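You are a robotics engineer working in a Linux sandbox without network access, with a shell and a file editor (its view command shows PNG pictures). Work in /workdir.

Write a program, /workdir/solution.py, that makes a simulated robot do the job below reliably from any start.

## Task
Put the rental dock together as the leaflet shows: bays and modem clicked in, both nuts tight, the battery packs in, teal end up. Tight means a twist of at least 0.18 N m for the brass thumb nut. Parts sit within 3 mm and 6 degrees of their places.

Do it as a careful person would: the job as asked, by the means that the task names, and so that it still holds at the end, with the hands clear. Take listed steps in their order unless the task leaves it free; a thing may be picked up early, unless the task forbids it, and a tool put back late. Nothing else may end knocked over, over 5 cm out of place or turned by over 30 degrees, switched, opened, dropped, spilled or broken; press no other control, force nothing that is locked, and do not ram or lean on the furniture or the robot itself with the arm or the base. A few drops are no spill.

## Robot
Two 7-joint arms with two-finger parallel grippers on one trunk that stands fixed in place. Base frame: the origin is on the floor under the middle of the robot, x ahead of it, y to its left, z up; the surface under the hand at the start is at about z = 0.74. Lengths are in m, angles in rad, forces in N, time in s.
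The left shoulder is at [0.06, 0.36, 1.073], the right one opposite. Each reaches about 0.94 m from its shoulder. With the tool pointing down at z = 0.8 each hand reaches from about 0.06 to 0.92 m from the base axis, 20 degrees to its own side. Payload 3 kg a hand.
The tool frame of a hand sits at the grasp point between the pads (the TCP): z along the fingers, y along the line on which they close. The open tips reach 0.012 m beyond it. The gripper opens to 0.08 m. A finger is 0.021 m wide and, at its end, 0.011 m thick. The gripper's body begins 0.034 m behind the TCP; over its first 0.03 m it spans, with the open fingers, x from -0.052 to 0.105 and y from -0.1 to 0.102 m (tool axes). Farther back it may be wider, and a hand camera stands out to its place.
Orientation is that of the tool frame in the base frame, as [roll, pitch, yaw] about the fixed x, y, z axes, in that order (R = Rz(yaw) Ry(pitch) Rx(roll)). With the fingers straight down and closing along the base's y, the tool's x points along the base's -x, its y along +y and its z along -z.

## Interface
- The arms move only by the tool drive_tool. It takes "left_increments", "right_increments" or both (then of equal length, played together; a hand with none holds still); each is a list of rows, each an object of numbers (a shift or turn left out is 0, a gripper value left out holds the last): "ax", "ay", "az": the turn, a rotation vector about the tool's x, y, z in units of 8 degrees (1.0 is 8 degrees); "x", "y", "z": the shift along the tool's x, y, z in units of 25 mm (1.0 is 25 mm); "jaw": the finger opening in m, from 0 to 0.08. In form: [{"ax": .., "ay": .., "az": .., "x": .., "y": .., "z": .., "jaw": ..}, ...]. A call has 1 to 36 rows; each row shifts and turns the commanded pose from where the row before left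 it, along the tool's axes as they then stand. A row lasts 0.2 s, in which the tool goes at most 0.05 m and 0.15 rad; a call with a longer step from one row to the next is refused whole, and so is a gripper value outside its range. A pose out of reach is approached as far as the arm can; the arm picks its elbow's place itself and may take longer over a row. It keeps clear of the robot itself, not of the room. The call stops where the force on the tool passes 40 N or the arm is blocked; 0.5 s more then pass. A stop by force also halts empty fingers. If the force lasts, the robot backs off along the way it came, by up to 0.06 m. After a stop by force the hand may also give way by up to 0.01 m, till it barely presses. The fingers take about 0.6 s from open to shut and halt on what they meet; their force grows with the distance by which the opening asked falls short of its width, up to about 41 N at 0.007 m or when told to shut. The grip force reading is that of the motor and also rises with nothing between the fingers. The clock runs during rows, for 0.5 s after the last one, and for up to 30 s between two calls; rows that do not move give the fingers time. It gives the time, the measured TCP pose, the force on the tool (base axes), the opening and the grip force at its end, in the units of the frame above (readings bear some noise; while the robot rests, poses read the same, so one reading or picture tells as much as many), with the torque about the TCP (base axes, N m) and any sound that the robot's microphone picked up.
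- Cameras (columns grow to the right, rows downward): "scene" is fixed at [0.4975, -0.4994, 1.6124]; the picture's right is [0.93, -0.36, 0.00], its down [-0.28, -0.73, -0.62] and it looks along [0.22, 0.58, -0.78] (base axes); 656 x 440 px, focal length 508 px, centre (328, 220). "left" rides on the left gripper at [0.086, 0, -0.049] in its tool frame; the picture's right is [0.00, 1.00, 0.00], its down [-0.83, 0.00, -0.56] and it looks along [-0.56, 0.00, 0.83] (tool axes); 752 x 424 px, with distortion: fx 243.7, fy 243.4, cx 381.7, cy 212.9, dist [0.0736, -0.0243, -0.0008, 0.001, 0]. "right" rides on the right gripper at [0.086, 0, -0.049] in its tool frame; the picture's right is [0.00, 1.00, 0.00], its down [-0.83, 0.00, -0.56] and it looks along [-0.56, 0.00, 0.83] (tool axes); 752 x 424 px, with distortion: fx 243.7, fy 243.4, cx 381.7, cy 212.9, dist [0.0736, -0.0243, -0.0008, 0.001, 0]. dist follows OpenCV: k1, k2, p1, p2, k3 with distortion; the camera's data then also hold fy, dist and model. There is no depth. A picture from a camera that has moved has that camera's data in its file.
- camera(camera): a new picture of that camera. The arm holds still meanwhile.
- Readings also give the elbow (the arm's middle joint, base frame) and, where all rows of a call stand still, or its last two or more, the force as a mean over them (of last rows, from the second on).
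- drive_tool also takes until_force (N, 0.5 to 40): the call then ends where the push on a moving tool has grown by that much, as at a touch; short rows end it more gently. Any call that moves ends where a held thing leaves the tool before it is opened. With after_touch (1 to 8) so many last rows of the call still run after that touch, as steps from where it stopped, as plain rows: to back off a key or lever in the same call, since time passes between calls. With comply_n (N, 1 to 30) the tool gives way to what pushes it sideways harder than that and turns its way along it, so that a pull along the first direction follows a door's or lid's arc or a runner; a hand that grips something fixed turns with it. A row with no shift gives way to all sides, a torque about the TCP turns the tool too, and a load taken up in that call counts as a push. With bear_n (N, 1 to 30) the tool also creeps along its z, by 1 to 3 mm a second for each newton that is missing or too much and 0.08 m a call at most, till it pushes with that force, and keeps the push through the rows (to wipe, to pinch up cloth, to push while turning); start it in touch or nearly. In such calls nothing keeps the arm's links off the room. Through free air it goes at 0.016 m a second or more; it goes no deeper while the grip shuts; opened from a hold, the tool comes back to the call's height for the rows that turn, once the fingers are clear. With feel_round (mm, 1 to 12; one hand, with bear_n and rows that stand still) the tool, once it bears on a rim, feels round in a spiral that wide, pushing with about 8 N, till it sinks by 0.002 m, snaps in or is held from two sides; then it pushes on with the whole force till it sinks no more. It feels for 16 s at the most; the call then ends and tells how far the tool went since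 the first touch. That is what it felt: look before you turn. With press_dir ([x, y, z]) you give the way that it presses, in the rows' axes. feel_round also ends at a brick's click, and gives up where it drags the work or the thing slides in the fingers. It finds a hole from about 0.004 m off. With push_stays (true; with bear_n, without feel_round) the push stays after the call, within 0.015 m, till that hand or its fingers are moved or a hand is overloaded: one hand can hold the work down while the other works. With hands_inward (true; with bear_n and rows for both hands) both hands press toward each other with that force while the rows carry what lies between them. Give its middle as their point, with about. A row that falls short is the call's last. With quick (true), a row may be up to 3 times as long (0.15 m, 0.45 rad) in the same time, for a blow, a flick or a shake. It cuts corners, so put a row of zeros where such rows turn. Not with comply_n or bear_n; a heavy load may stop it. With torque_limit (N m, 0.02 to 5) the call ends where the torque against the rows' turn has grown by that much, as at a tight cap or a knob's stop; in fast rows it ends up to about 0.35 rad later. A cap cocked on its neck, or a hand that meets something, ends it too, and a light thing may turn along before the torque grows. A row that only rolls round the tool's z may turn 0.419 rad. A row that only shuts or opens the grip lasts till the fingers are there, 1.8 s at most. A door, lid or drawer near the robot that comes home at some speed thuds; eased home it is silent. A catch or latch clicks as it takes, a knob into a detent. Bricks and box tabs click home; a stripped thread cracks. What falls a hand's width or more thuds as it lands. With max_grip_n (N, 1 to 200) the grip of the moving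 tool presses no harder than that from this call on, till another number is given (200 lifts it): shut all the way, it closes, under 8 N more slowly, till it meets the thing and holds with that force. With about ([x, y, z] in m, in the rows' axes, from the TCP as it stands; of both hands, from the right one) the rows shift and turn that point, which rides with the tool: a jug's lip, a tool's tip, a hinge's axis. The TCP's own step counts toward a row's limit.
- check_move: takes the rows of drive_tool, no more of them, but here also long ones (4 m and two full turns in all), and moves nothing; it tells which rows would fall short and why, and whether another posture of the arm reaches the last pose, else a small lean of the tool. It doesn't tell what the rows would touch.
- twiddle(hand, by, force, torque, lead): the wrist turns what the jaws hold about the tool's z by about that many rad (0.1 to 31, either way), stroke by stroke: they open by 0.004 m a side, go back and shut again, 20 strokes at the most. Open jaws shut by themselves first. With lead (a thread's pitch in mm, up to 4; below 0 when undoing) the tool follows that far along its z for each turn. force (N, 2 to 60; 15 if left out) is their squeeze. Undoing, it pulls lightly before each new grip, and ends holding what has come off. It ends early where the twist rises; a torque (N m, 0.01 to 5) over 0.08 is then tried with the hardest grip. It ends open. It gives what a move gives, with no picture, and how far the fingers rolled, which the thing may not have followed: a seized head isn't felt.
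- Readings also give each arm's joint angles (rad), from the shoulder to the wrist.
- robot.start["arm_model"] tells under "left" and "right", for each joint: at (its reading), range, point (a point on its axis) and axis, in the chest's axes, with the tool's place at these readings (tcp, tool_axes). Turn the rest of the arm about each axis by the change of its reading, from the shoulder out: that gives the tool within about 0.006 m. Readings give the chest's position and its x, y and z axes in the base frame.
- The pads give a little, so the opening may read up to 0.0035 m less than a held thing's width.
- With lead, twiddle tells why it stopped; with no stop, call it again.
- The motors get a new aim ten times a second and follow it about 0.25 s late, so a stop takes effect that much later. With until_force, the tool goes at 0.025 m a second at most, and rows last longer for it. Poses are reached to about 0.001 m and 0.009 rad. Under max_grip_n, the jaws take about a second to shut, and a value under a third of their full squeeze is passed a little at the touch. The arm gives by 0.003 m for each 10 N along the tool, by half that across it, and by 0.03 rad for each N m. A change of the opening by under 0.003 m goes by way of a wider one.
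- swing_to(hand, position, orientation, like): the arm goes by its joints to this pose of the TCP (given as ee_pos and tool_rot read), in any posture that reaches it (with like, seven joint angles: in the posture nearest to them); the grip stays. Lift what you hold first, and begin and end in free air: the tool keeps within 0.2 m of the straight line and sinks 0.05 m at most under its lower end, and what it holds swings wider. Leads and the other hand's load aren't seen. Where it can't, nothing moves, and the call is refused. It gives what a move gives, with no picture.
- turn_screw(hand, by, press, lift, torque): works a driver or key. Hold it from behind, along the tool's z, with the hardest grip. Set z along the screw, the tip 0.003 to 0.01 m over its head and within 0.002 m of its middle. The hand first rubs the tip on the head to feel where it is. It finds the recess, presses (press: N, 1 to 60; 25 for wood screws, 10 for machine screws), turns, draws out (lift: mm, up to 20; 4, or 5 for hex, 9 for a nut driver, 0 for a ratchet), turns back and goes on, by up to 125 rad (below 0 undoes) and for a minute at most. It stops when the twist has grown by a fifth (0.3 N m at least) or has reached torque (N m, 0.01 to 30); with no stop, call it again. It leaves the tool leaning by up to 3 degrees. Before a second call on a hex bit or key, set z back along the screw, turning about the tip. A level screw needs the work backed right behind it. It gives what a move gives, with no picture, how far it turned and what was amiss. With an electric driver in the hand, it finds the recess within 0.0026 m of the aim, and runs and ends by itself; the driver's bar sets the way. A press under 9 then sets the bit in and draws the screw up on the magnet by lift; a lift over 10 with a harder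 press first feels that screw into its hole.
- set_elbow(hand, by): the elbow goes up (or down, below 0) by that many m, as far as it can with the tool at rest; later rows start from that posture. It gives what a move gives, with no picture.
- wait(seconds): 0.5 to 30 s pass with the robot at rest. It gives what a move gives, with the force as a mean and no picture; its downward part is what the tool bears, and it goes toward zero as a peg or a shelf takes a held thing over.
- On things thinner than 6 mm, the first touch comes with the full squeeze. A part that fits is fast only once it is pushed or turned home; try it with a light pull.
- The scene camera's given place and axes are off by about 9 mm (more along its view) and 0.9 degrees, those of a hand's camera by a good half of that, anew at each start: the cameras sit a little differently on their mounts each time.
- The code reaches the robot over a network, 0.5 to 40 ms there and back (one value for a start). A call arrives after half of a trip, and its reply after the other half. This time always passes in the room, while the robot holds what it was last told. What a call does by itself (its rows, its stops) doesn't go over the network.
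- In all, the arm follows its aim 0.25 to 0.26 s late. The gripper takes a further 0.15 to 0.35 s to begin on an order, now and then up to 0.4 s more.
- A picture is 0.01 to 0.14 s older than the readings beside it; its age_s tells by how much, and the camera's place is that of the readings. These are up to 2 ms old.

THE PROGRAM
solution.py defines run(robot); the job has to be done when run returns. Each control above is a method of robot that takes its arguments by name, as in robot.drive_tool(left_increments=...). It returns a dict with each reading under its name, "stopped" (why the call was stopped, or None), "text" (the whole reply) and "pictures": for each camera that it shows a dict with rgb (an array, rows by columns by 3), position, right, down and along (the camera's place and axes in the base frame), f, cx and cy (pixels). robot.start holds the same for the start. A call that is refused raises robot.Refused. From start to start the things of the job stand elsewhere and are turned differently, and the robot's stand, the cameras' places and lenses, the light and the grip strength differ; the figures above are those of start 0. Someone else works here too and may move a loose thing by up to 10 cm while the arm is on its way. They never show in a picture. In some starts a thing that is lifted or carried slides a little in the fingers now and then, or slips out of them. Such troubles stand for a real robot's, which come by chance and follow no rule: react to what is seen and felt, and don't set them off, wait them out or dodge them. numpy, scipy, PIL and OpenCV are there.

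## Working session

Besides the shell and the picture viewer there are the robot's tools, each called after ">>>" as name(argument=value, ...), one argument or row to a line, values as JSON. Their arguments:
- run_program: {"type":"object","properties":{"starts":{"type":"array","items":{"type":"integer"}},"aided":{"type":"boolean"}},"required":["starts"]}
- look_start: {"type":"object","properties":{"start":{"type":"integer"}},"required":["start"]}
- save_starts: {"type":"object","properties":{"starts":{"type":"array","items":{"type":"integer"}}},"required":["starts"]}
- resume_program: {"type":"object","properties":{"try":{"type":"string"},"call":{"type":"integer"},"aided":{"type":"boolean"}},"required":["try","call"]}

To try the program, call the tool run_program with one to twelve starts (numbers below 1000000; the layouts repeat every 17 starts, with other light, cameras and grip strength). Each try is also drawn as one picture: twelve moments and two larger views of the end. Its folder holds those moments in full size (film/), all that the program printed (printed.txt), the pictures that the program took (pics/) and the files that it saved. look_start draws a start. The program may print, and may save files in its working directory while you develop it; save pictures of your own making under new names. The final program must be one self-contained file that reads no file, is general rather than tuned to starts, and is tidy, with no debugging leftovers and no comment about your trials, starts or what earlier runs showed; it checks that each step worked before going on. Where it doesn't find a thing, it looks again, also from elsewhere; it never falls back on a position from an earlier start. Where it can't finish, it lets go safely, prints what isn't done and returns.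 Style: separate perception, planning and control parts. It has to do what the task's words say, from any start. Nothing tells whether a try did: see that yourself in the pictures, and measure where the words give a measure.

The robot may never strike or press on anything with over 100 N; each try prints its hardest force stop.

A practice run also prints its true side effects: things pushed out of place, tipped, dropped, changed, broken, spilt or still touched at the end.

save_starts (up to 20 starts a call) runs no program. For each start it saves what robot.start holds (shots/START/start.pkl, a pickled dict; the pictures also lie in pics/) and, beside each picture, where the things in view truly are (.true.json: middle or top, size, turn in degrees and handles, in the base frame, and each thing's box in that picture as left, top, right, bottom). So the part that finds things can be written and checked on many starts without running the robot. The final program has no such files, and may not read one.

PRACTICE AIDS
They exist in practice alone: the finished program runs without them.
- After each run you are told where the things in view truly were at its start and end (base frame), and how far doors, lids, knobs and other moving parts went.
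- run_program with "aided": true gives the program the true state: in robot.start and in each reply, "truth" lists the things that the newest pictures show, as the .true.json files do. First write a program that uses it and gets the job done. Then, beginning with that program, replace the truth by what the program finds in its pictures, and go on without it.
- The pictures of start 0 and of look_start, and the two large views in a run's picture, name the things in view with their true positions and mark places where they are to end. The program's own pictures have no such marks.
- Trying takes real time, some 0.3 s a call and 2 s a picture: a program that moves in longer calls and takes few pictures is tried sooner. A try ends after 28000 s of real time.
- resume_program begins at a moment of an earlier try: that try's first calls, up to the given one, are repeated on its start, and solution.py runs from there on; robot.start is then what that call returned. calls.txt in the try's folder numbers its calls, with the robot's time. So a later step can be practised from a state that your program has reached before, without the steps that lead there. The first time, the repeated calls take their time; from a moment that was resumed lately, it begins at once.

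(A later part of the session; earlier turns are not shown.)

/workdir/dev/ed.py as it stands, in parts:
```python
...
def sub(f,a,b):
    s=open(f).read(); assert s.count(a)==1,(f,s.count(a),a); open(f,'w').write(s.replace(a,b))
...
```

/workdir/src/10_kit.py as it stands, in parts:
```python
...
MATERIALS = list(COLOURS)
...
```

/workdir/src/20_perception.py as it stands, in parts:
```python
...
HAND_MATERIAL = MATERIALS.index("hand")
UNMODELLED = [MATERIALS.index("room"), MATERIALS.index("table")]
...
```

```bash
cd /workdir && cat dev/s2.py dev/s3.py dev/ed.py mk.py; cat dev/lib.py; grep -c . tmp/s2.txt; tail -40 tmp/s2.txt
```

```text
# s2.py [RUN:k ...] redo stock-takings offline, all deduped ones by default -> tmp/s2.pkl
exec(open('dev/falls.py').read().replace("__name__=='__main__'","False"))
from multiprocessing import Pool
def err(t,T):
    nm={'modem':'plug'}.get(t.shape.name,t.shape.name); c=[x for x in T if x['name'].endswith(nm)]
    if not c: return 999,0
    x=min(c,key=lambda x:np.linalg.norm(np.array(x['centre'])-t.middle))
    return np.linalg.norm(t.middle-x['centre'])*1e3,abs(np.degrees(tilt(t.pose))-x['tilt'])
LOG=[]; _search=search
def search(part,backdrops,others,area,terrain,likely=()):
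    r=_search(part,backdrops,others,area,terrain,likely); T=[x for v in backdrops for x in v.truth]
    LOG.append((part.name,[dict(merit=s.merit,share=s.share,err=err(s.thing,T),bears=terrain.bears(s.thing),pose=s.thing.pose) for s in r])); return r
def one(c):
    name,k=c; R=Run(name); w,_,V,c_=R.follow(k); old=list(w.loose); t0=time.time(); LOG.clear(); w.take_stock(V); dt=time.time()-t0; T=[x for v in V for x in v.truth]
    _,out=unknown(R,k); miss=[p.name for p in w.missing()]
    left=[(n,x['tilt'],len(nearest_views(V,np.array(x['centre']),10))) for n,x in out if n in miss and x['centre'][2]>0.7 and not any(t.shape.name==n and np.linalg.norm(t.middle-x['centre'])<0.005 for t in w.around()[1:])]
    new=[(t.shape.name,*err(t,T),share([t],nearest_views(V,t.middle),w.around(t))) for t in w.loose if t not in old]
    return dict(name=name,k=k,n=len(V),dt=dt,new=new,left=left,log=list(LOG),miss=miss)
def show(r,all=False):
    bad=[x for x in r['new'] if x[1]>3.5 or x[2]>9]; left=[x for x in r['left'] if x[2]>1]
    if bad or left or all: print(r['name'][9:],r['k'],'%dv %.0fs'%(r['n'],r['dt']),'BAD' if bad else '',['%s e%.0f t%.0f s%.2f'%x for x in (r['new'] if all else bad)],'left',left,flush=True)
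if __name__=='__main__':
    cv2.setNumThreads(1)
    if len(sys.argv)>1: C=[(a.split(':')[0] if '_' in a else '029_start'+a.split(':')[0],int(a.split(':')[1])) for a in sys.argv[1:]]
    else:
        C=[]
        for name in sorted(os.path.basename(d) for d in glob.glob(os.environ.get('G','runs/0[23]?_*')) if glob.glob(d+'/pics/*.png')):
            R=Run(name); seen=[]
            for k,c in enumerate(R.d['follows']):
                if 'stock' not in c: continue
                w,out=unknown(R,k); key=(len(c['views']),sorted((n,tuple(np.round(np.array(x['centre'])/0.015))) for n,x in out),[p.name for p in w.missing()])
                if key not in seen and (w.missing() or k==0): seen.append(key); C.append((name,k))
    print(len(C)); res=[]
    with Pool(2) as p:
        for r in p.imap(one,C): res.append(r); show(r,len(sys.argv)>1)
    pickle.dump(res,open('tmp/s2.pkl','wb')); print('mean time',np.mean([r['dt'] for r in res]))
import pickle,numpy as np,sys
res=pickle.load(open('/workdir/tmp/s2.pkl','rb'))
f=lambda r:'[m%.2f s%.2f e%.0f t%.0f%s]'%(r['merit'],r['share'],*r['err'],'' if r['bears'] else ' X')
if len(sys.argv)>1:
    for r in res:
        if '%s:%d'%(r['name'][9:],r['k']) in sys.argv[1:] or sys.argv[1]=='all':
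            for n,rows in r['log']: print(r['name'][9:],r['k'],n,*map(f,sorted(rows,key=lambda r:-r['merit'])[:3]))
else:
    D={}
    for r in res:
        for n,rows in r['log']:
            g=[x['merit'] for x in rows if x['err'][0]<6 and x['err'][1]<10]; b=[x['merit'] for x in rows if x['err'][0]>25 and x['share']>0.42]
            d=D.setdefault(n,([],[])); d[0].extend(sorted(g)[-1:]); d[1].extend(sorted(b)[-1:])
    for n,(g,b) in D.items(): print(n,len(g),'good',np.round(sorted(g)[:10],2),np.median(g).round(2),'far',np.round(sorted(b)[-8:],2))
K,P,L,C,J=['/workdir/src/'+x for x in ('10_kit.py','20_perception.py','30_planning.py','40_control.py','50_job.py')]
G,H='/workdir/src/00_geometry.py','/workdir/dev/hook.py'
def sub(f,a,b):
    s=open(f).read(); assert s.count(a)==1,(f,s.count(a),a); open(f,'w').write(s.replace(a,b))
def between_(f,a,b,new):
    """replace from the start of a up to (not including) b"""
    s=open(f).read(); assert s.count(a)==1,(f,s.count(a),a); i=s.index(a); j=s.index(b,i+1) if b else len(s); open(f,'w').write(s[:i]+new+s[j:])
import sys,glob,pickle,base64
# mk.py final | dev [stop=NAME] [resume=RUNDIR:STATE] [extra=FILE]
s=''.join(open(f).read() for f in sorted(glob.glob('/workdir/src/*.py')))
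o=dict(a.split('=') for a in sys.argv[2:])
if sys.argv[1]=='dev':
    s+=open('/workdir/dev/hook.py').read()
    if 'stop' in o: s+='_STOP=%r\n'%o['stop']
    if 'resume' in o:
        d,k=o['resume'].split(':'); st=pickle.load(open(f'/workdir/runs/{d}/dev.pkl','rb'))['states'][int(k)]
        s+='_RESUME=%r\n'%base64.b64encode(pickle.dumps(st)); print('resume at call',st['calls'],st['step'])
    if 'extra' in o: s+=open(o['extra']).read()
open('/workdir/solution.py','w').write(s); exec(compile(s,'solution.py','exec'),{})
import glob,pickle,sys,time,os
for f in sorted(glob.glob('/workdir/src/[0-4]*.py')): exec(compile(open(f).read(),f,'exec'))
sys.path.insert(0,'/workdir/dev')
from sheet import sheet,STARTS,log
np.set_printoptions(suppress=True,linewidth=200,precision=2)
def toolpose(r,h):
    T=shift(r[h+'_ee_pos']); T[:3,:3]=Rotation.from_euler('xyz',r[h+'_tool_rot']).as_matrix(); return T
def mkview(e,cams):
    h=e[1]; v=View(e[2]['pictures'][h],cams[h],[Thing(finger_shape(e[3][h+'_width'],1.5),toolpose(e[3],h))]); v.hand=h; v.name=e[0]; v.truth=e[2].get('truth'); v.tool=toolpose(e[3],h); return v
def vec(T): return np.r_[T[:3,3]*1e3,np.degrees(Rotation.from_matrix(T[:3,:3]).as_rotvec())]
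def overlay(v,things,others=(),sc=2,crop=None,match=True):
    im=cv2.resize((255*(np.clip(v.rgb,0,255)/255)**0.8).astype(np.uint8)[...,::-1],None,fx=sc,fy=sc,interpolation=cv2.INTER_CUBIC)
    allp=[]
    for t in things:
        l=outline(t,v,[o for o in list(things)+list(others) if o is not t]); o,f=find_edges(v,l,2); allp+=list(l.pixels)
        for p,ok in zip(l.pixels,f&(abs(o)<1)): cv2.circle(im,tuple(int(x) for x in np.round(((p+0.5)*sc-0.5)*4)),5,(0,255,0) if ok else (0,0,255),-1,cv2.LINE_AA,2)
    if crop:
        if not allp: allp=[v.project(things[0].middle)]
        c=(np.min(allp,0)+np.max(allp,0))/2*sc; im=cv2.getRectSubPix(im,crop,(round(c[0])+.5,round(c[1])+.5))
    return im[::-1,::-1]
def tru(T,name): return [t for t in T if name in t['name']]
from scipy.spatial import cKDTree
def edge_points(shape,pose,eye):
    edges=shape.edges
    to_eye = unit(apply(inverse(pose), eye) - edges.point)
    corner = edges.first + edges.second
    a,b = dot(edges.first, to_eye) > 0, dot(edges.second, to_eye) > 0
    across = unit(np.cross(edges.along, to_eye)); across[dot(across, corner) < 0] *= -1
    return apply(pose, edges.point + edges.radius[:, None] * np.where((a&b)[:,None], unit(corner), across))
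def measure(mk,P,groups,free,pspread=(1,1,1,1,1,1),vsig=None,iters=5,reach=2,sig=1.0,verbose=True):
    """groups: list of (thing, views, others). per-group pose, optional per-view pose, shared shape params"""
    P=dict(P); P0=dict(P); keys=list(free); K=len(keys)
    for it in range(iters):
        S=mk(P); Sd=[mk({**P,k:P[k]+1e-4}) for k in keys]; sg=[1]*K
        for i,k in enumerate(keys):
            if len(Sd[i].edges.point)!=len(S.edges.point): Sd[i]=mk({**P,k:P[k]-1e-4}); sg[i]=-1
        H=np.eye(K)/sig**2; g=-np.array([P[k]-P0[k] for k in keys])/sig**2; back=[]; allr=[]
        for thing,views,others in groups:
            thing.shape=S; n=6+(6*len(views) if vsig is not None else 0); A=[];B=[];r=[]
            for j,v in enumerate(views):
                l=outline(thing,v,others); o,f=find_edges(v,l,reach)
                if not f.any(): continue
                pts,px,nn,o=l.points[f],l.pixels[f],l.normals[f],o[f]; eye=v.pose[:3,3]; nn=nn/dot(nn,nn)[:,None]
                E=edge_points(S,thing.pose,eye); idx=cKDTree(E).query(pts)[1]
                G=np.stack([dot(v.project(pts+1e-5*a)-px,nn)/1e-5 for a in (X,Y,Z)],-1)
                A.append(np.stack([dot(G,edge_points(s,thing.pose,eye)[idx]-E[idx])/1e-4*q for s,q in zip(Sd,sg)],-1) if K else np.zeros((len(o),0)))
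                b=np.zeros((len(o),n)); b[:,:3]=G*1e-3; b[:,3:6]=np.cross(pts-thing.middle,G)*np.pi/180
                if vsig is not None:
                    R=v.pose[:3,:3]; b[:,6+6*j:9+6*j]=-G@R*1e-3; b[:,9+6*j:12+6*j]=-np.cross(pts-eye,G)@R*np.pi/180
                B.append(b); r.append(o)
            if not r: back.append(None); continue
            A=np.vstack(A);B=np.vstack(B);r=np.concatenate(r); w=1/(1+(r/(0.45*reach))**2)**2; allr.append(r)
            pri=np.r_[np.array(pspread,float)**-2,np.tile(np.array(vsig,float)**-2,len(views)) if vsig is not None else []]
            x0=np.r_[np.zeros(6),np.concatenate([getattr(v,'dev',np.zeros(6)) for v in views]) if vsig is not None else []]
            C=np.linalg.inv(B.T@(B*w[:,None])+np.diag(pri)); AB=A.T@(B*w[:,None]); gb=B.T@(w*r)-pri*x0
            H+=A.T@(A*w[:,None])-AB@C@AB.T; g+=A.T@(w*r)-AB@C@gb; back.append((C,AB,gb))
        d=np.linalg.solve(H,g) if K else np.zeros(0)
        for k,x in zip(keys,d): P[k]+=x
        sc=np.array([1e-3]*3+[np.pi/180]*3)
        for (thing,views,others),bk in zip(groups,back):
            if bk is None: continue
            C,AB,gb=bk; x=C@(gb-AB.T@d); m=shift(thing.middle)
            thing.pose=m@nudge(x[:6]*sc)@inverse(m)@thing.pose
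            if vsig is not None:
                for j,v in enumerate(views):
                    v.dev=getattr(v,'dev',np.zeros(6))+x[6+6*j:12+6*j]; v.reported=v.reported@nudge(x[6+6*j:12+6*j]*sc)
        r=np.concatenate(allr)
        if verbose: print(it,len(r),'median',np.median(abs(r)).round(3),'<1px',(abs(r)<1).mean().round(3))
    if verbose: print({k:round(float(P[k]),2) for k in keys})
    for g_ in groups: g_[0].shape=mk(P)
    return P
def dataset(starts=STARTS,run='020'):
    M=pickle.load(open('/workdir/tmp/mounts.pkl','rb')); D={}
    for s in starts:
        L=log(s,run); cams={h:Camera() for h in ('left','right')}
        for h in cams: cams[h].mount=M[s][h]
        V=[mkview(e,cams) for e in L[1:] if e[1]!='scene']
        T=L[0][2]['truth']; c=tru(T,'case')[0]['centre']
        D[s]=dict(V=V,cams=cams,T=T,true=shift([c[0],c[1],0.748]),L=L)
    return D
def bundle(mk,P,groups,free,pspread=(1,1,1,1,1,1),vsig=(.2,.2,.2,.03,.03,.03),isig=(3,3,3,3,.02),iters=5,reach=2,sig=1.0,verbose=True):
    """like measure but with per camera mount + intrinsics"""
    P=dict(P); P0=dict(P); keys=list(free); K=len(keys); sc=np.array([1e-3]*3+[np.pi/180]*3)
    for it in range(iters):
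        S=mk(P); Sd=[mk({**P,k:P[k]+1e-4}) for k in keys]; sg=[1]*K
        for i,k in enumerate(keys):
            if len(Sd[i].edges.point)!=len(S.edges.point): Sd[i]=mk({**P,k:P[k]-1e-4}); sg[i]=-1
        H=np.eye(K)/sig**2; g=-np.array([P[k]-P0[k] for k in keys])/sig**2; back=[]; allr=[]
        for thing,views,others in groups:
            cams=list(dict.fromkeys(v.camera for v in views))
            thing.shape=S; n=6+6*len(views)+11*len(cams); A=[];B=[];r=[]; c0=6+6*len(views)
            for j,v in enumerate(views):
                l=outline(thing,v,others); o,f=find_edges(v,l,reach)
                if not f.any(): continue
                pts,px,nn,o=l.points[f],l.pixels[f],l.normals[f],o[f]; eye=v.pose[:3,3]; nn=nn/dot(nn,nn)[:,None]
                E=edge_points(S,thing.pose,eye); idx=cKDTree(E).query(pts)[1]
                G=np.stack([dot(v.project(pts+1e-5*a)-px,nn)/1e-5 for a in (X,Y,Z)],-1)
                A.append(np.stack([dot(G,edge_points(s,thing.pose,eye)[idx]-E[idx])/1e-4*q for s,q in zip(Sd,sg)],-1) if K else np.zeros((len(o),0)))
                b=np.zeros((len(o),n)); b[:,:3]=G*1e-3; b[:,3:6]=np.cross(pts-thing.middle,G)*np.pi/180
                R=v.pose[:3,:3]; b[:,6+6*j:9+6*j]=-G@R*1e-3; b[:,9+6*j:12+6*j]=-np.cross(pts-eye,G)@R*np.pi/180
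                k=c0+11*cams.index(v.camera); b[:,k:k+6]=b[:,6+6*j:12+6*j]
                u=(px-v.centre)/v.focal
                b[:,k+6]=dot(u,nn); b[:,k+7]=u[:,1]*nn[:,1]*0.01; b[:,k+8:k+10]=nn; b[:,k+10]=dot(u,nn)*dot(u,u)*v.focal[0]
                B.append(b); r.append(o)
            A=np.vstack(A);B=np.vstack(B);r=np.concatenate(r); w=1/(1+(r/(0.45*reach))**2)**2; allr.append(r)
            pri=np.r_[np.array(pspread,float)**-2,np.tile(np.array(vsig,float)**-2,len(views)),np.tile(np.r_[[10]*3,[1]*3,isig]**-2.,len(cams))]
            x0=np.r_[np.zeros(6),np.concatenate([getattr(v,'dev',np.zeros(6)) for v in views]),np.concatenate([np.r_[np.zeros(6),getattr(c,'dev',np.zeros(5))] for c in cams])]
            C=np.linalg.inv(B.T@(B*w[:,None])+np.diag(pri)); AB=A.T@(B*w[:,None]); gb=B.T@(w*r)-pri*x0
            H+=A.T@(A*w[:,None])-AB@C@AB.T; g+=A.T@(w*r)-AB@C@gb; back.append((C,AB,gb,cams,c0))
        d=np.linalg.solve(H,g) if K else np.zeros(0)
        for k,x in zip(keys,d): P[k]+=x
        for (thing,views,others),bk in zip(groups,back):
            C,AB,gb,cams,c0=bk; x=C@(gb-AB.T@d); m=shift(thing.middle)
            thing.pose=m@nudge(x[:6]*sc)@inverse(m)@thing.pose
            for j,v in enumerate(views):
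                v.dev=getattr(v,'dev',np.zeros(6))+x[6+6*j:12+6*j]; v.reported=v.reported@nudge(x[6+6*j:12+6*j]*sc)
                y=x[c0+11*cams.index(v.camera):][6:11]; v.focal=v.focal+y[0]+[0,0.01*y[1]]; v.centre=v.centre+y[2:4]; v.distortion=v.distortion+[y[4],0,0,0,0]
            for j,c in enumerate(cams):
                y=x[c0+11*j:][:11]; c.mount=c.mount@nudge(y[:6]*sc); c.dev=getattr(c,'dev',np.zeros(5))+y[6:]
        r=np.concatenate(allr)
        if verbose and it in(0,iters-1): print(it,len(r),'median',np.median(abs(r)).round(3),'<1px',(abs(r)<1).mean().round(3))
    if verbose: print({k:round(float(P[k]),2) for k in keys})
    for g_ in groups: g_[0].shape=mk(P)
    return P
def truth_things(d,S):
    out={}
    off=d.get('off',np.zeros(3))
    for t in d['T']:
        k=[k for k in ('case','cover','bay','plug','nut','sign','pack') if k in t['name']]
        if not k: continue
        k={'plug':'modem'}.get(k[0],k[0]); sh=S[k]
        c=np.array(t['centre'],float); 
        th=Thing(sh,shift([c[0],c[1],t['foot_top_z'][0]]+off)@turn(Z*np.radians(t['yaw']+90))); th.tilt=t['tilt']
        out.setdefault(k,[]).append(th)
    out['board']=[Thing(S['board'],d['true']@shift(off))]
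    return out
def shapes(): return {k:globals()[k.upper()] for k in ('case','cover','bay','modem','nut','sign','pack','board')}
def scenes(D,S):
    for d in D.values():
        case=Thing(S['case'],d['true'].copy()); refine(case,d['V'],[],np.array([.002,.002,.002,1e-4,1e-4,.01]),(2,2))
        d['off']=(case.pose-d['true'])[:3,3]*[1,1,0]; d['th']=truth_things(d,S); d['all']=sum(d['th'].values(),[])
def near(d,t,dist=0.33): return [v for v in d['V'] if np.linalg.norm(v.pose[:3,3]-t.middle)<dist and v.contains(v.project(t.middle),10)]
import json
NAMES={'case':CASE,'cover':COVER,'bay':BAY,'plug':MODEM,'nut':NUT,'sign':SIGN,'pack':PACK}
def true_world(s):
    th={}
    for c in ['scene','left','right']:
        for t in json.load(open(f'/workdir/shots/{s%17}/pics/000_{c}.true.json'))['things']: th[(t['name'],tuple(t['centre']))]=t
    w=World()
    for t in th.values():
        k=t['name'].split()[-1]
        if k not in NAMES: continue
        part=NAMES[k]; c=t['centre']; z=t['foot_top_z'][0]
        x=Thing(part,shift([c[0],c[1],z if part is not COVER else 0.758])@turn(Z*np.radians(t['yaw']+90)))
        if part is NUT and t['tilt']>10:
            x.pose=shift(c)@turn(Z*np.radians(t['yaw']+90))@turn(Y*np.radians(t['tilt']))@shift(-part.middle)
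        if part is CASE: w.case=x; w.board=Thing(BOARD,x.pose)
        else: w.loose.append(x)
    return w
SH={'case':CASE,'cover':COVER,'bay':BAY,'modem':MODEM,'nut':NUT,'sign':SIGN,'pack':PACK,'board':BOARD}
class Run:
    def __init__(s,name):
        s.dir=f'/workdir/runs/{name}'; s.d=pickle.load(open(s.dir+'/dev.pkl','rb'))
        s.files=[f for f in sorted(glob.glob(s.dir+'/pics/*.png'),key=lambda f:int(os.path.basename(f).split('_')[0])) if not os.path.basename(f).startswith('000')]
        s.cams={h:Camera() for h in SHOULDERS}
        for h in s.cams: s.cams[h].mount=s.d['mounts'][h]
    def view(s,i):
        e=s.d['views'][i]; f=s.files[e['pic']-1] if e['pic'] else f"{s.dir}/pics/000_{e['side']}.png"
        assert e['side'] in f,(f,e['side'])
        s.cams[e['side']].gain=e['gain']
        v=View(dict(e['data'],rgb=cv2.imread(f)[...,::-1]),s.cams[e['side']],[Thing(finger_shape(e['opening'],1.5),e['tool'])]); v.truth=e['truth']; v.tool=e['tool']; v.file=f; v.side=e['side']
        return v
    def world(s,x):
        w=World(); w.board=Thing(BOARD,x['board']); w.case=Thing(CASE,x['case']); w.loose=[Thing(SH[n],p) for n,p in x['loose']]; w.built={k:Thing(SH[n],p) for k,(n,p) in x['built'].items()}; return w
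    def follow(s,k):
        c=s.d['follows'][k]; w=s.world(c['world']); return w,(w.around()[c['index']] if 'index' in c else None),[s.view(i) for i in c['views']],c

def fitted(R,k):
    w,t,V,c=R.follow(k); g=[t,*w.built.values()] if t is w.case else [t]; ch=c['after']@inverse(t.pose)
    for x in g: x.pose=ch@x.pose
    return w,t,V,c
def edge_stats(groups,reach=3,minn=30):
    st={}
    for t,V,O in groups:
        e=t.shape.edges
        for v in V:
            l=outline(t,v,O)
            if not len(l.points): continue
            o,f=find_edges(v,l,reach); eye=v.pose[:3,3]; idx=cKDTree(edge_points(t.shape,t.pose,eye)).query(l.points)[1]
            _,faces=edge_aspect(e,apply(inverse(t.pose),eye)); mm=o*np.linalg.norm(l.normals,axis=1)*np.linalg.norm(l.points-eye,axis=1)/v.focal[0]*1e3
            for i,oo,ff,m in zip(idx,o,f,mm):
                c=t.shape.corners[i]*1e3; s=e.solid[i]; a=abs(e.along[i]).argmax(); d=e.first[i]+e.second[i]
                if t.shape.rounds[s]: key=(MATERIALS[t.shape.materials[s]],'r%.1f'%((t.shape.highs-t.shape.lows)[s,0]*500),'side' if a==2 else 'z%.1f'%c[2],int(faces[i]))
                else: key=(MATERIALS[t.shape.materials[s]],'xyz'[a],' '.join('%s%.1f%s'%('xyz'[b],abs(c[b]),'+' if d[b]*c[b]>0 else '-') for b in range(3) if b!=a),int(faces[i]))
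                st.setdefault(key,[]).append((ff,ff and abs(oo)<1.2,m))
    for k in sorted(st):
        a=np.array(st[k],float)
        if len(a)>=minn: print(*k,'n',len(a),'found %.2f ok %.2f'%(a[:,0].mean(),a[:,1].mean()),'off',np.percentile(a[a[:,0]>0,2],[25,50,75]) if a[:,0].any() else '')
def ortho(v,w,z,x0,x1,y0,y1,s,tick=20):
    xx,yy=np.meshgrid(np.arange(x1,x0,-1/s),np.arange(y1,y0,-1/s),indexing='ij')
    P=apply(w.board.pose,np.dstack([xx,yy,xx*0+z])*MM)
    im=cv2.remap(v.rgb,v.project(P).astype(np.float32),None,cv2.INTER_CUBIC).clip(0,255).astype(np.uint8)[...,::-1].copy()
    for x in range(x0//tick*tick,x1,tick): cv2.putText(im,str(x),(0,int((x1-x)*s)),0,0.35,(0,0,255)); cv2.line(im,(0,int((x1-x)*s)),(30,int((x1-x)*s)),(0,0,255))
    for y in range(y0//tick*tick,y1,tick): cv2.putText(im,str(y),(int((y1-y)*s),10),0,0.35,(0,0,255)); cv2.line(im,(int((y1-y)*s),0),(int((y1-y)*s),20),(0,0,255))
    return im
21
163
57 135 3v 9s BAD ['sign e4 t1 s0.80'] left []
57 199 10v 11s  [] left [('pack', 98, 6)]
57 201 16v 15s  [] left [('pack', 98, 6)]
57 295 3v 12s BAD ['pack e6 t8 s0.67'] left [('pack', 0, 3), ('pack', 99, 3)]
57 297 10v 18s  [] left [('pack', 99, 6)]
58 27 3v 4s  [] left [('bay', 72, 3)]
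60 0 15v 47s  [] left [('bay', 0, 6), ('bay', 0, 6)]
60 30 3v 3s  [] left [('bay', 0, 3)]
60 248 10v 24s  [] left [('pack', 6, 6)]
60 250 16v 31s  [] left [('pack', 6, 6)]
63 1 15v 47s  [] left [('bay', 0, 6)]
63 31 3v 5s BAD ['bay e345 t43 s0.57'] left []
64 1 15v 53s  [] left [('bay', 0, 6)]
64 19 3v 4s  [] left [('bay', 0, 3)]
65 1 15v 44s  [] left [('bay', 0, 6), ('bay', 0, 6)]
65 31 3v 4s  [] left [('bay', 56, 3)]
66 1 15v 46s  [] left [('bay', 0, 6)]
67 58 3v 7s  [] left [('modem', 90, 3)]
67 81 3v 3s BAD ['nut e5 t112 s0.87'] left []
mean time 10.555048886983673
```

```bash
cd /workdir && export OMP_NUM_THREADS=1 OPENBLAS_NUM_THREADS=1; ls tmp/src_v*; diff -r tmp/src_v9 src; python dev/s3.py 60:0 60:30 58:27 64:19 57:199 60:248 63:31
```

```text
tmp/src_v5:
00_geometry.py
10_kit.py
20_perception.py
30_planning.py
40_control.py
50_job.py

tmp/src_v6:
00_geometry.py
10_kit.py
20_perception.py
30_planning.py
40_control.py
50_job.py

tmp/src_v7:
00_geometry.py
10_kit.py
20_perception.py
30_planning.py
40_control.py
50_job.py

tmp/src_v8:
00_geometry.py
10_kit.py
20_perception.py
30_planning.py
40_control.py
50_job.py

tmp/src_v9:
00_geometry.py
10_kit.py
20_perception.py
30_planning.py
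40_control.py
50_job.py
diff -r tmp/src_v9/10_kit.py src/10_kit.py
9c9
<     "grey": (140, 133, 128), "yellow": (230, 180, 52), "brass": (140, 106, 40), "knurl": (190, 120, 26),
---
>     "grey": (140, 133, 128), "yellow": (230, 180, 52), "brass": (148, 109, 38), "knurl": (157, 118, 41),
14c14
< SHEEN = {"black": 0.02, "teal": 0.04, "brass": 0.1, "knurl": 0.04, "steel": 0.1, "circuit": 0.04, "plug": 0.1,
---
> SHEEN = {"black": 0.02, "teal": 0.04, "brass": 0.03, "knurl": 0.025, "steel": 0.1, "circuit": 0.04, "plug": 0.1,
165,166c165,167
< PACK = Part("pack", box("black", ORIGIN, (61.7, 14.6), 0, 118) + box("teal", ORIGIN, (61.7, 14.6), 118, 120)
<             + box("teal", ORIGIN, (52, 14.7), 68, 113), box("black", ORIGIN, (62, 15), 0, 120), 3, 1.2)
---
> PACK = Part("pack", box("black", ORIGIN, (61.6, 14.9), 0, 119.6) + box("teal", ORIGIN, (61.1, 14.2), 119.6, 120)
>             + [label for side in (-1, 1) for label in box("teal", (0, side * 7.45), (52, 0.1), 73, 114.9)],
>             box("black", ORIGIN, (62, 15), 0, 120), 3, (0.5, 0.5, 3))
diff -r tmp/src_v9/20_perception.py src/20_perception.py
317c317
<         if kind not in UNMODELLED + [HAND_MATERIAL]:
---
>         if MATERIALS[kind] not in ("room", "hand"):
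458,459c458,459
< SLIDING = np.array([0.3 * MM, 0.1 * MM, 4 * MM, 0.0005, 0.002, 0.0005])
< PIVOTING = np.array([3 * MM, 0.1 * MM, 3 * MM, 0.0005, 0.12, 0.0005])
---
> SLIDING = np.array([0.3 * MM, 0.5 * MM, 4 * MM, 0.0005, 0.002, 0.0005])
> PIVOTING = np.array([3 * MM, 0.5 * MM, 3 * MM, 0.0005, 0.12, 0.0005])
493c493
< Sighting = namedtuple("Sighting", "merit share thing raw")
---
> Sighting = namedtuple("Sighting", "merit share thing")
501c501
<         refine([free], views, others, FREE, (4, 3, 2))
---
>         refine([free], views, others, FREE, (9, 5, 3, 2) if max(part.size) > 0.1 else (4, 3, 2))
509c509
<             yield Sighting(5 * edges + colours, confirmed / max(expected, 20), thing, (confirmed, expected, len(views), colours, thing is flat))
---
>             yield Sighting(5 * edges + colours, confirmed / max(expected, 20), thing)
528,531c528,531
< def rough_case_pose(views):
<     """The pose of the case, with its front toward the robot, or None."""
<     plain = [Thing(Shape(box("table", (700, 0), (900, 1400), -8, 0), 500), shift(Z * BOARD_LEVEL))]
<     sightings = search(CASE, {view: backdrop(view, plain) for view in views}, [],
---
> def rough_case_pose(views, top=CASE):
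>     """The pose of the case, with its front toward the robot, from a sighting of it or its cover; or None."""
>     plain = [Thing(Shape(box("wood", (700, 0), (900, 1400), -8, 0), 500), shift(Z * BOARD_LEVEL))]
>     sightings = search(top, {view: backdrop(view, plain) for view in views}, [],
533,534c533,536
<     return next((thing.pose for _, _, thing, _ in sorted(sightings, key=lambda sighting: -sighting.merit)
<                  if lies_flat(thing) and thing.pose[0, 0] > 0), None)
---
>     for merit, _, thing in sorted(sightings, key=lambda sighting: -sighting.merit):
>         if merit > 0 and tilt(thing.pose) < 0.2 and thing.pose[0, 0] > 0:
>             return shift(np.r_[thing.middle[:2], BOARD_LEVEL]) @ turn(Z * heading(thing.pose))
>     return None
541,542c543,544
<     GONE, SEEN, FAIR, SURE = 0.3, 0.42, 0.55, 0.72
<     CONVINCING = 0.3  # the least merit of a sighting
---
>     GONE, SEEN, FAIR, SURE = 0.3, 0.42, 0.55, 0.85
>     CONVINCING = 0.15  # the least product of a sighting's merit and share
657,658c659,660
<         for merit, confirmed, thing, _ in sorted(sightings, key=lambda sighting: -sighting.merit):
<             if merit > self.CONVINCING and confirmed > self.SEEN and self.is_credible(thing, views, terrain):
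---
>         for merit, confirmed, thing in sorted(sightings, key=lambda sighting: -sighting.merit):
>             if merit * confirmed > self.CONVINCING and confirmed > self.SEEN and self.is_credible(thing, views, terrain):
666c668
<             self.follow(self.case, views, near=rough_case_pose(views))
---
>             self.follow(self.case, views, near=rough_case_pose(views, COVER if "cover" in self.built else CASE))
57 199 pack [m0.00 s0.17 e349 t6 X] [m-0.02 s0.19 e322 t1 X] [m-0.02 s0.19 e373 t91 X]
58 27 bay [m0.35 s0.37 e282 t52 X] [m0.31 s0.35 e282 t32 X] [m0.28 s0.33 e275 t53 X]
60 0 cover [m1.62 s0.89 e1 t0] [m1.62 s0.89 e1 t0] [m1.62 s0.89 e1 t0]
60 0 bay [m1.11 s0.88 e1 t0] [m1.08 s0.91 e1 t0] [m0.77 s0.66 e1 t180]
60 0 bay [m0.43 s0.34 e141 t54 X] [m0.43 s0.40 e142 t128 X] [m0.39 s0.28 e140 t167 X]
60 0 modem [m1.57 s0.90 e1 t0] [m1.57 s0.90 e1 t0] [m1.47 s0.90 e1 t2]
60 0 nut [m0.94 s0.95 e1 t0] [m0.94 s0.94 e1 t0] [m0.90 s0.91 e1 t14]
60 0 nut [m0.95 s0.94 e1 t0] [m0.95 s0.95 e1 t0] [m0.95 s0.94 e1 t0]
60 0 nut [m0.89 s0.76 e1 t0] [m0.88 s0.75 e1 t0] [m0.88 s0.75 e1 t0]
60 30 bay [m0.46 s0.26 e174 t174 X] [m0.45 s0.35 e160 t135 X] [m0.44 s0.26 e169 t65]
60 248 cover [m0.59 s0.31 e18 t0 X] [m0.57 s0.29 e17 t8 X] [m0.53 s0.26 e18 t1 X]
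60 248 pack [m0.69 s0.91 e1 t0] [m0.69 s0.91 e1 t0] [m0.58 s0.74 e2 t0]
60 248 pack [m0.21 s0.43 e383 t88 X] [m0.20 s0.41 e384 t87 X] [m0.16 s0.36 e382 t94 X]
60 248 modem [m-0.05 s0.00 e959 t90 X] [m-0.05 s0.25 e1229 t13] [m-0.09 s0.20 e1228 t32 X]
63 31 bay [m1.04 s0.71 e1 t0] [m1.00 s0.76 e1 t0] [m0.80 s0.79 e1 t180]
63 31 bay [m0.65 s0.57 e345 t43] [m0.63 s0.59 e372 t37 X] [m0.59 s0.45 e370 t59 X]
64 19 bay [m0.62 s0.47 e336 t164 X] [m0.60 s0.52 e331 t35 X] [m0.60 s0.42 e325 t164 X]
```

```bash
cd /workdir && export OMP_NUM_THREADS=1 OPENBLAS_NUM_THREADS=1; cp -r src tmp/src_v10; python - <<'E'
exec(open('dev/ed.py').read())
sub(P,'''        if MATERIALS[kind] not in ("room", "hand"):''','''        if kind not in UNMODELLED + [HAND_MATERIAL]:''')
E
time python dev/s2.py 030_start62:1 030_start62:3 030_start62:5 030_start62:18 58:75 030_start67:58 030_start67:81 60:30 57:199; python dev/s3.py all | grep nut
```

```text
9
62 1 15v 51s  ['cover e1 t0 s0.86', 'bay e1 t0 s0.86', 'bay e1 t0 s0.88', 'bay e1 t0 s0.87', 'modem e1 t0 s0.82', 'nut e1 t0 s0.83', 'nut e2 t3 s0.64'] left []
62 3 7v 6s  ['nut e2 t3 s0.63'] left []
62 5 13v 8s  ['nut e2 t1 s0.69'] left []
62 18 13v 6s  ['nut e2 t1 s0.65'] left []
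58 75 3v 2s  ['nut e1 t1 s0.87'] left []
67 58 3v 8s  ['cover e1 t0 s0.78'] left [('modem', 90, 3)]
67 81 3v 3s  ['nut e1 t7 s0.77'] left []
60 30 3v 3s  ['bay e2 t0 s0.94'] left []
57 199 10v 13s  ['pack e2 t1 s0.76'] left []
mean time 11.01028037071228
62 1 nut [m0.93 s0.84 e1 t0] [m0.92 s0.84 e1 t0] [m0.88 s0.83 e1 t1]
62 1 nut [m0.93 s0.84 e1 t0] [m0.92 s0.83 e1 t0] [m0.88 s0.85 e1 t8]
62 1 nut [m0.49 s0.61 e2 t3] [m0.49 s0.60 e2 t3] [m0.47 s0.60 e1 t13]
62 3 nut [m0.47 s0.63 e2 t3] [m0.46 s0.66 e2 t1] [m0.36 s0.53 e6 t66]
62 5 nut [m0.49 s0.69 e2 t1] [m0.48 s0.67 e2 t2] [m0.37 s0.54 e6 t67]
62 18 nut [m0.53 s0.65 e2 t1] [m0.50 s0.62 e3 t2] [m0.43 s0.59 e7 t71]
58 75 nut [m1.03 s0.87 e1 t1] [m1.02 s0.83 e1 t3] [m0.91 s0.70 e3 t10]
67 81 nut [m1.19 s0.77 e1 t7] [m1.19 s0.88 e5 t111] [m1.18 s0.77 e1 t4]
real	0m52.726s
user	1m36.116s
sys	0m4.425s
```

```bash
cd /workdir && export OMP_NUM_THREADS=1 OPENBLAS_NUM_THREADS=1; (nohup python dev/s2.py > tmp/s2.txt 2>&1 &); cat src/30_planning.py
```

```text
# ======================================================================================
# Planning: which hand takes a part how, where it may rest on the way, and the paths.
# ======================================================================================

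SHOULDERS = {"left": np.array([0.06, 0.36, 1.073]), "right": np.array([0.06, -0.36, 1.073])}
DOWN = np.diag([-1.0, 1, -1, 1])
PARKING = {side: shift([0.38, np.sign(shoulder[1]) * 0.5, 1.08]) @ DOWN for side, shoulder in SHOULDERS.items()}
YAW_RANGE = 2.86  # to either side of the wrist's middle
CAMERA_PLACE, CAMERA_AXIS = np.array([0.086, 0, -0.049]), np.array([-0.56, 0, 0.828])
HOVER = 0.09
STROKE_STEP = 0.14


def hanging(tool):
    """The tool's frame, turned about the line on which the fingers close till its z points down."""
    return tool @ turn(Y * np.arctan2(-tool[2, 0], -tool[2, 2]))


def backed_off(tool, distance):
    """A tool pose moved upward without moving along the line on which the fingers close."""
    return shift(hanging(tool)[:3, 2] * -distance) @ tool


def middle_yaw(side, positions):
    """The hand's yaw at which its last joint is in the middle of its range."""
    away = positions - SHOULDERS[side]
    return np.arctan2(away[..., 1], away[..., 0]) - np.sign(SHOULDERS[side][1]) * np.pi / 4


def hand_yaw(side, poses):
    middle = middle_yaw(side, poses[..., :3, 3])
    yaw = np.arctan2(-poses[..., 1, 0] - poses[..., 0, 1], poses[..., 1, 1] - poses[..., 0, 0])
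    return middle + wrap(yaw - middle)


def lean(poses):
    return np.arccos(np.clip(-poses[..., 2, 2], -1, 1))


def reach_left(side, poses):
    """How much farther the arm could stretch at these poses of its tool."""
    axis = poses[..., :3, 2]
    wrist = poses[..., :3, 3] - 0.207 * axis - SHOULDERS[side]
    along = dot(wrist, axis)
    return 0.719 - np.hypot(along, np.linalg.norm(wrist - along[..., None] * axis, axis=-1) - 0.088)


def strain(side, poses):
    """A cost of tool poses that grows with lean and near the arm's limits; infinite beyond them."""
    reach = np.minimum(reach_left(side, poses), reach_left(side, raised(poses, HOVER)))
    yaw = YAW_RANGE - abs(hand_yaw(side, poses) - middle_yaw(side, poses[..., :3, 3]))
    cost = lean(poses) ** 2 + 0.3 * np.maximum(1 - reach / 0.025, 0) ** 2 + 0.3 * np.maximum(1 - yaw / 0.5, 0) ** 2
    return np.where((reach > 0.003) & (yaw > 0.08), cost, np.inf)


def between(side, start, end, step, turn_step, ramp=1):
    """Poses along a straight move that keeps the wrist in its range, slow at both ends for ramp rows."""
    first, last = (np.r_[pose[:3, 3], unit(np.cross(pose[:3, 2], Z)) * lean(pose), hand_yaw(side, pose)]
                   for pose in (start, end))
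    change = last - first
    length = max(np.linalg.norm(change[:3]) / step, (np.linalg.norm(change[3:6]) + abs(change[6])) / turn_step)
    speeds = np.zeros(0)
    while speeds.sum() <= length:
        ranks = np.arange(1, len(speeds) + 2)
        speeds = np.minimum(np.minimum(ranks, ranks[::-1]) / ramp, 1)
    states = first + change * (np.cumsum(speeds) / speeds.sum())[:, None]
    return [shift(state[:3]) @ turn(state[3:6]) @ turn(Z * state[6]) @ DOWN for state in states]


def within(shape, points, margin):
    """Which points lie in the boxes round a shape's solids."""
    inside = ((points > shape.low - margin) & (points < shape.high + margin)).all(-1)
    near = points[inside][:, None]
    inside[inside] = ((near > shape.lows - margin) & (near < shape.highs + margin)).all(2).any(1)
    return inside


def leading_points(shape, spacing, balls=()):
    """Points on the front and the sides of a piece of the gripper."""
    ball = BALL_RADIUS * unit(surface(Shape(box("hand", ORIGIN, (20, 20), -10, 10)), 2 * MM))
    points = np.vstack([surface(shape, spacing), *(middle + ball for middle in balls)])
    buried = within(shape, points + Z * 0.2 * MM, -0.1 * MM)
    for middle in balls:
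        buried |= np.linalg.norm(points - middle, axis=1) < BALL_RADIUS - 0.1 * MM
    return points[~buried]


HAND_POINTS = leading_points(HAND, 10 * MM, HAND_BALLS)
FINGER_POINTS = np.array([point - Y * MM for point in leading_points(finger_shape(2 * MM), 5 * MM) if point[1] > 0])


def finger_points(opening):
    return np.vstack([(FINGER_POINTS + Y * opening / 2) * (1, side, 1) for side in (-1, 1)])


def keep_clear(poses, points, blocked, free):
    """Strikes from free the poses that carry any of the points to where they are blocked; few are tried first."""
    for subset in (points[::37], points):
        chosen = np.flatnonzero(free)
        for chunk in np.array_split(chosen, len(chosen) * len(subset) // 100000 + 1) if len(chosen) else ():
            placed = poses[chunk, :3, :3].astype(np.float32) @ subset.T.astype(np.float32)
            placed += poses[chunk, :3, 3:]
            free[chunk] = ~blocked(placed.transpose(0, 2, 1)).any(1)


def hand_fits(tools, openings, blocks_fingers, blocks_body=None):
    free = np.ones(len(tools), bool)
    for side in (-1, 1):
        fingers = tools.copy()
        fingers[:, :, 3] += side * tools[:, :, 1] * np.reshape(openings, (-1, 1)) / 2
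        keep_clear(fingers, FINGER_POINTS * (1, side, 1), blocks_fingers, free)
    if blocks_body:
        keep_clear(tools, HAND_POINTS, blocks_body, free)
    return free


def has_room(terrain, tools, openings, body=True):
    """At which poses the hand is clear of the terrain, and so on the way straight down to them."""
    return hand_fits(tools, openings, lambda points: terrain.gaps(points, terrain.narrow) < 0.4 * MM,
                     body and (lambda points: terrain.gaps(points, terrain.wide) < 4 * MM))


# Where a part can be held: the axis along which the fingers close, the point between
# their tips, the width there, and a cost that puts the better holds first.
HOLDS = {
    BAY: [(Y, (0, 0, 44), 23.4, 0), (Y, (22, 0, 42), 23.4, 0.6), (Y, (29, 0, 25), 23.4, 0.9), (Y, (0, 0, 6), 23.4, 0.9),
          (X, (0, 0, 44), 70.2, 0.5), (X, (0, 0, 33), 70.2, 0.6), (X, (0, 0, 12), 70.2, 0.9),
          (Z, (0, 3, 25), 50, 1), (Z, (26, 3, 25), 50, 1.1)],
    MODEM: [(axis, (0, 0, height), width, cost + extra) for axis, width, cost in ((Y, 30, 0), (X, 14, 0.1))
            for height, extra in ((25, 0), (20, 0.3), (15, 0.7))] + [(Z, (0, 0, 15.5), 31, 1)],
    NUT: [(Y, (0, 0, 10.5), 26, 0), (Y, (0, 0, 12.5), 26, 0.25), (Y, (0, 0, 8.5), 26, 0.5), (Z, (0, 0, 8), 16, 1)],
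    COVER: [(Y, (48.1, 0, 18), 71, 0), (X, (48.1, 0, 18), 18, 1.2)]
    + [(Y, (x, y, 3.5), 19.3, cost) for x, cost in ((6, 0.3), (-12, 0.7)) for y in (-22.5, 22.5)],
    SIGN: [(Y, (0, 0, 101), 56, 0), (Y, (0, 0, 80), 56, 0.4), (Y, (0, 0, 50), 56, 0.8), (Y, (0, 0, 15), 56, 1),
           (X, (0, 0, 101), 3.3, 0.3), (X, (0, 20, 100), 3.3, 0.7), (X, (0, 20, 55), 3.3, 1), (X, (0, 20, 10), 3.3, 1)],
    PACK: [(X, (0, 0, 110), 61.7, 0), (X, (0, 0, 90), 61.7, 0.4), (X, (0, 0, 60), 61.7, 0.6), (X, (0, 0, 25), 61.7, 1),
           (Y, (0, 0, 110), 14.6, 0.1), (Y, (22, 0, 105), 14.6, 0.7), (Y, (22, 0, 60), 14.6, 0.8),
           (Y, (0, 0, 10), 14.6, 1)],
}
# Where that point lies on the pads, as tool x and z, and a cost; the last ones are for the flat card.
BITES = [(0, 6, 0), (0, 3, 0.05), (0, 9.3, 0.15), (-6.5, 8.5, 0.5), (6.5, 8.5, 0.5),
         (0, 11.3, 1), (-9.8, 11.3, 1.5), (9.8, 11.3, 1.5)]
SEATING_LEAN = {BAY: 0.42, MODEM: 0.42, NUT: 1.25, COVER: 0.85, SIGN: 0.95, PACK: 0.95}
RESTING_LEAN, MOST_SLOPE = 1.25, 0.65
WIDE_GAP, NARROW_GAP = 4 * MM, 2 * MM  # between each open finger and the part
RELAY_COST = 1.0

# A grasp's pose is that of the tool in the part's frame.
Grasp = namedtuple("Grasp", "pose width cost")
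Transfer = namedtuple("Transfer", "side thing grasp opening goal final")


def opening_for(width, gap):
    return np.minimum(width + 2 * gap, WIDEST)


@lru_cache(None)
def grasps_of(part):
    """All grasps round each hold in which the open hand is clear of the part, as arrays."""
    grasps = []
    for (axis, anchor, width, cost), flip, pitch in product(HOLDS[part], (1, -1), np.arange(-31, 32) * 0.1):
        along = turn(axis * pitch)[:3, :3] @ (X if axis is Z else -Z)
        pose = shift(np.array(anchor) * MM)
        pose[:3, :3] = np.column_stack([np.cross(flip * axis, along), flip * axis, along])
        grasps += [Grasp(pose @ shift(np.array([-x, 0, -z]) * MM), width * MM, cost + extra)
                   for x, z, extra in BITES[:None if part is SIGN else 5]]
    poses, widths, costs = map(np.array, zip(*grasps))
    fit = hand_fits(poses, opening_for(widths, WIDE_GAP), lambda points: within(part, points, 1.5 * MM),
                    lambda points: within(part, points, 3 * MM))
    return Grasp(poses[fit], widths[fit], costs[fit])


def alike(part, pose):
    """The poses that are the same to a part as the one given."""
    count = 11 if part.round else 2 if part.half_turn else 1
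    return np.array([pose @ turn(Z * 2 * np.pi * k / count) for k in range(count)])


def resembling(tools, poses):
    """How many of the poses each tool pose is near to."""
    return sum((abs(tools - pose)[..., :3, :] < (0.25, 0.25, 0.25, 0.02)).all((-1, -2)) for pose in poses)


class Station:
    """A place of a part, with the cost of each grasp there: by hand, by pose alike and by grasp.

    Tool poses near the shunned ones cost more, and so does turning the sign's other face to the front."""

    def __init__(self, part, pose, terrain, grasps, shunned, most_lean=RESTING_LEAN):
        self.poses = alike(part, pose)
        tools = self.poses[:, None] @ grasps.pose
        usable = (lean(tools) < most_lean) & (abs(tools[..., 2, 1]) < MOST_SLOPE)
        widths = np.broadcast_to(grasps.width, usable.shape)
        usable[usable] = has_room(terrain, tools[usable], opening_for(widths[usable], NARROW_GAP))
        tools = tools[usable]
        tight = ~has_room(terrain, tools, opening_for(widths[usable], WIDE_GAP), body=False)
        self.costs = np.full((len(SHOULDERS), *usable.shape), np.inf, np.float32)
        self.costs[:, usable] = [strain(side, tools) + tools[:, 2, 1] ** 2 + 0.25 * tight + 3 * resembling(tools, shunned)
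                                 for side in SHOULDERS]
        self.costs[:, 1:] += part is SIGN

    def pose_for(self, hand, grasp):
        return self.poses[self.costs[hand, :, grasp].argmin()]


def resting_places(world, thing, terrain):
    """Poses in which a part can be put down: in a free stand, or on the roomiest spots of the board."""
    part, board = thing.shape, world.board
    places = [board.pose @ place for place in STANDS.get(part, ())]
    places = [place for place in places
              if not any(overlap(Thing(part, place), other) for other in world.loose if other is not thing)]
    bare, level, bulky = Terrain([board]), board.pose[2, 3], part is COVER
    room = cv2.distanceTransform((abs(terrain.exact - level - 7 * MM) < 8 * MM).astype(np.uint8), cv2.DIST_L2, 3) * MM
    spots = apply(board.pose, np.array(list(product(range(-80, 260, 20), range(-320, 321, 20), [0]))) * MM)
    for stance in STANCES[part]:
        stance = stance @ shift(-part.middle)
        outside = apply(stance, surface(part.hull, 6 * MM))
        quarters = [(outside[:, :2] * signs > 0.1 * outside[:, :2].max(0)).all(1) for signs in product((-1, 1), repeat=2)]
        for yaw in np.arange(1 if part.round and tilt(stance) < 0.1 else 8) * np.pi / 4:
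            points = spots[:, None] + apply(turn(Z * yaw), outside)
            ground = bare.under(points, bare.exact)
            top = ground.max(1)
            steady = np.all([(ground[:, quarter].max(1) > top - MM) for quarter in quarters], 0)
            free = terrain.under(points, terrain.wide).max(1) < top + MM
            low = (top > level - MM) & (top < level + MM + RAIL_HEIGHT * bulky)
            merit = np.minimum(terrain.under(points, room).min(1), 0.1) - 0.2 * spots[:, 0]
            merit = np.where(steady & free & low, merit - bulky * np.linalg.norm(spots - thing.middle, axis=1), -np.inf)
            for _ in range(20 if bulky else 5):
                best = merit.argmax()
                if np.isfinite(merit[best]):
                    height = top[best] - apply(stance, part.corners)[:, 2].min()
                    places.append(shift(np.r_[spots[best, :2], height]) @ turn(Z * yaw) @ stance)
                merit[np.linalg.norm(spots - spots[best], axis=1) < (0.01 if bulky else 0.09)] = -np.inf
    return places


class Planner:
    """Finds the cheapest chains of transfers that bring a thing to a goal, or with none, to a resting place."""

    def __init__(self, world, thing, goal, shunned):
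        self.world, self.thing, self.shunned = world, thing, shunned
        self.terrain, self.grasps = world.terrain(thing), grasps_of(thing.shape)
        self.start = self._station(thing.pose)
        self.goals = [] if goal is None else [self._station(goal, SEATING_LEAN[thing.shape])]
        self.relays = []

    def _station(self, pose, *most_lean):
        return Station(self.thing.shape, pose, self.terrain, self.grasps, self.shunned, *most_lean)

    def allow_relays(self):
        if np.isfinite(self.start.costs).any():
            self.relays = [self._station(pose) for pose in resting_places(self.world, self.thing, self.terrain)]

    def options(self, hand_costs):
        """The first transfers of chains, as (cost of the chain, planner, station, hand, grasp)."""
        stations = self.goals + self.relays
        if not stations:
            return []
        costs = np.array([station.costs.min(1) for station in stations])
        onward = np.array([0.0] * len(self.goals) + [np.inf if self.goals else 0.0] * len(self.relays))
        for _ in range(3 * len(self.goals)):
            arrival = (costs + onward[:, None, None]).min(0) + self.grasps.cost
            onward[1:] = (costs[1:] + arrival).min((1, 2)) + RELAY_COST
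        onward += [0.3 * np.linalg.norm((station.poses[0] - self.thing.pose)[:3, 3]) for station in stations]
        totals = costs + onward[:, None, None] + (self.start.costs.min(1) + self.grasps.cost + hand_costs[:, None])
        best = np.argsort(totals, axis=None)[:min(np.isfinite(totals).sum(), 3000)]
        return [(totals[index], self, stations[index[0]], *index[1:])
                for index in zip(*np.unravel_index(best, totals.shape))]

    def transfer(self, station, hand, index):
        start, pose, width = self.start.pose_for(hand, index), self.grasps.pose[index], self.grasps.width[index]
        spin, tool = inverse(self.thing.pose) @ start, start @ pose
        wide = has_room(self.terrain, tool[None], opening_for(width, WIDE_GAP), body=False)[0]
        return Transfer(list(SHOULDERS)[hand], self.thing, Grasp(spin @ pose, width, self.grasps.cost[index]),
                        opening_for(width, WIDE_GAP if wide else NARROW_GAP),
                        station.pose_for(hand, index) @ inverse(spin), station in self.goals)


def plans(world, things, goal, hand_costs, shunned):
    """Transfers that bring one of the things toward a goal, best first; relays are weighed only where they may pay."""
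    planners = [Planner(world, thing, goal, shunned) for thing in things]
    for most in (RELAY_COST + 0.6, np.inf):
        options = [option for planner in planners for option in planner.options(hand_costs) if option[0] < most]
        for _, planner, *choice in sorted(options, key=lambda option: option[0]):
            yield planner.transfer(*choice)
        for planner in planners if np.isfinite(most) else ():
            planner.allow_relays()


def set_downs(world, side, thing, grasp, shunned):
    """Where a thing that is held in a grasp can be put down, best first."""
    terrain, hand = world.terrain(thing), list(SHOULDERS).index(side)
    only = Grasp(*(np.array([field]) for field in grasp))
    stations = [Station(thing.shape, pose, terrain, only, shunned) for pose in resting_places(world, thing, terrain)]
    stations = [station for station in stations if np.isfinite(station.costs[hand].min())]
    return [station.pose_for(hand, 0) for station in sorted(stations, key=lambda station: station.costs[hand].min())]


def route(world, side, start, end, load=None, hold=None):
    """The corners of the lowest safe way between two tool poses: up, across and down; none if there is no way.

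    While a part is missing, the way keeps above all places where it might be."""
    if not world.board:
        return [end]
    terrain, floor = world.terrain(load), BOARD_LEVEL + (0.16 if world.missing() else 0.065)
    points = np.vstack([HAND_POINTS[::2], finger_points(WIDEST)[::5], finger_points(0)[::5],
                        *([apply(hold, load.shape.corners)] if load else [])])
    for height in np.arange(min(start[2, 3], end[2, 3]), 1.2, 0.01):
        first, last = (raised(pose, max(height - pose[2, 3], 0)) for pose in (start, end))
        swept = (apply(pose, points) for pose in [first, *between(side, first, last, 0.012, 0.08)])
        if all(cloud[:, 2].min() > floor and terrain.gaps(cloud, terrain.wide).min() > 0.012 for cloud in swept):
            return [first, last, end]
    return []


def lifted_clear(side, pose, least_height):
    """A tool pose raised above all parts, and drawn toward the shoulder as far as the arm's reach asks."""
    pose = raised(pose, max(BOARD_LEVEL + 0.17 - apply(pose, HAND_POINTS)[:, 2].min(), least_height - pose[2, 3], 0))
    homeward = unit((SHOULDERS[side] - pose[:3, 3]) * (1, 1, 0))
    for _ in range(40):
        if reach_left(side, pose) < 0.02:
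            pose = shift(homeward * 0.01) @ pose
    return pose


def viewpoint(side, target, yaw, slant, distance):
    """A tool pose, high above all parts, whose camera looks at a target from as near as the arm reaches."""
    rotation = turn(Z * yaw) @ turn(Y * (0.595 - slant)) @ DOWN
    pose = shift(target - apply(rotation, CAMERA_PLACE + CAMERA_AXIS * distance)) @ rotation
    return lifted_clear(side, pose, 0.94)


def strokes(terrain, seat, opening):
    """The ways to turn a nut on its seat, best first: each a hand and its poses through one clockwise stroke."""
    options, head = [], seat[:3, 3] + Z * 10.5 * MM
    for side, pitch in product(SHOULDERS, (0, -0.3, 0.3)):
        grip = turn(Y * pitch) @ DOWN @ shift(Z * -6 * MM)
        yaws = middle_yaw(side, head) + np.arange(YAW_RANGE - 0.3, 0.3 - YAW_RANGE, -STROKE_STEP)
        poses = np.array([shift(head) @ turn(Z * yaw) @ grip for yaw in yaws])
        free = (reach_left(side, poses) > 0.015) & has_room(terrain, poses, opening)
        for ok, run in groupby(zip(poses, free), key=lambda pair: pair[1]):
            run = np.array([pose for pose, _ in run])
            spare = max(len(run) - 17, 0) // 2
            run = run[spare:len(run) - spare]
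            if ok and len(run) > 3:
                merit = len(run) * STROKE_STEP - 1.5 * abs(pitch) + min(reach_left(side, run).min(), 0.1)
                options.append((merit, side, run))
    return [option[1:] for option in sorted(options, key=lambda option: -option[0])]
```

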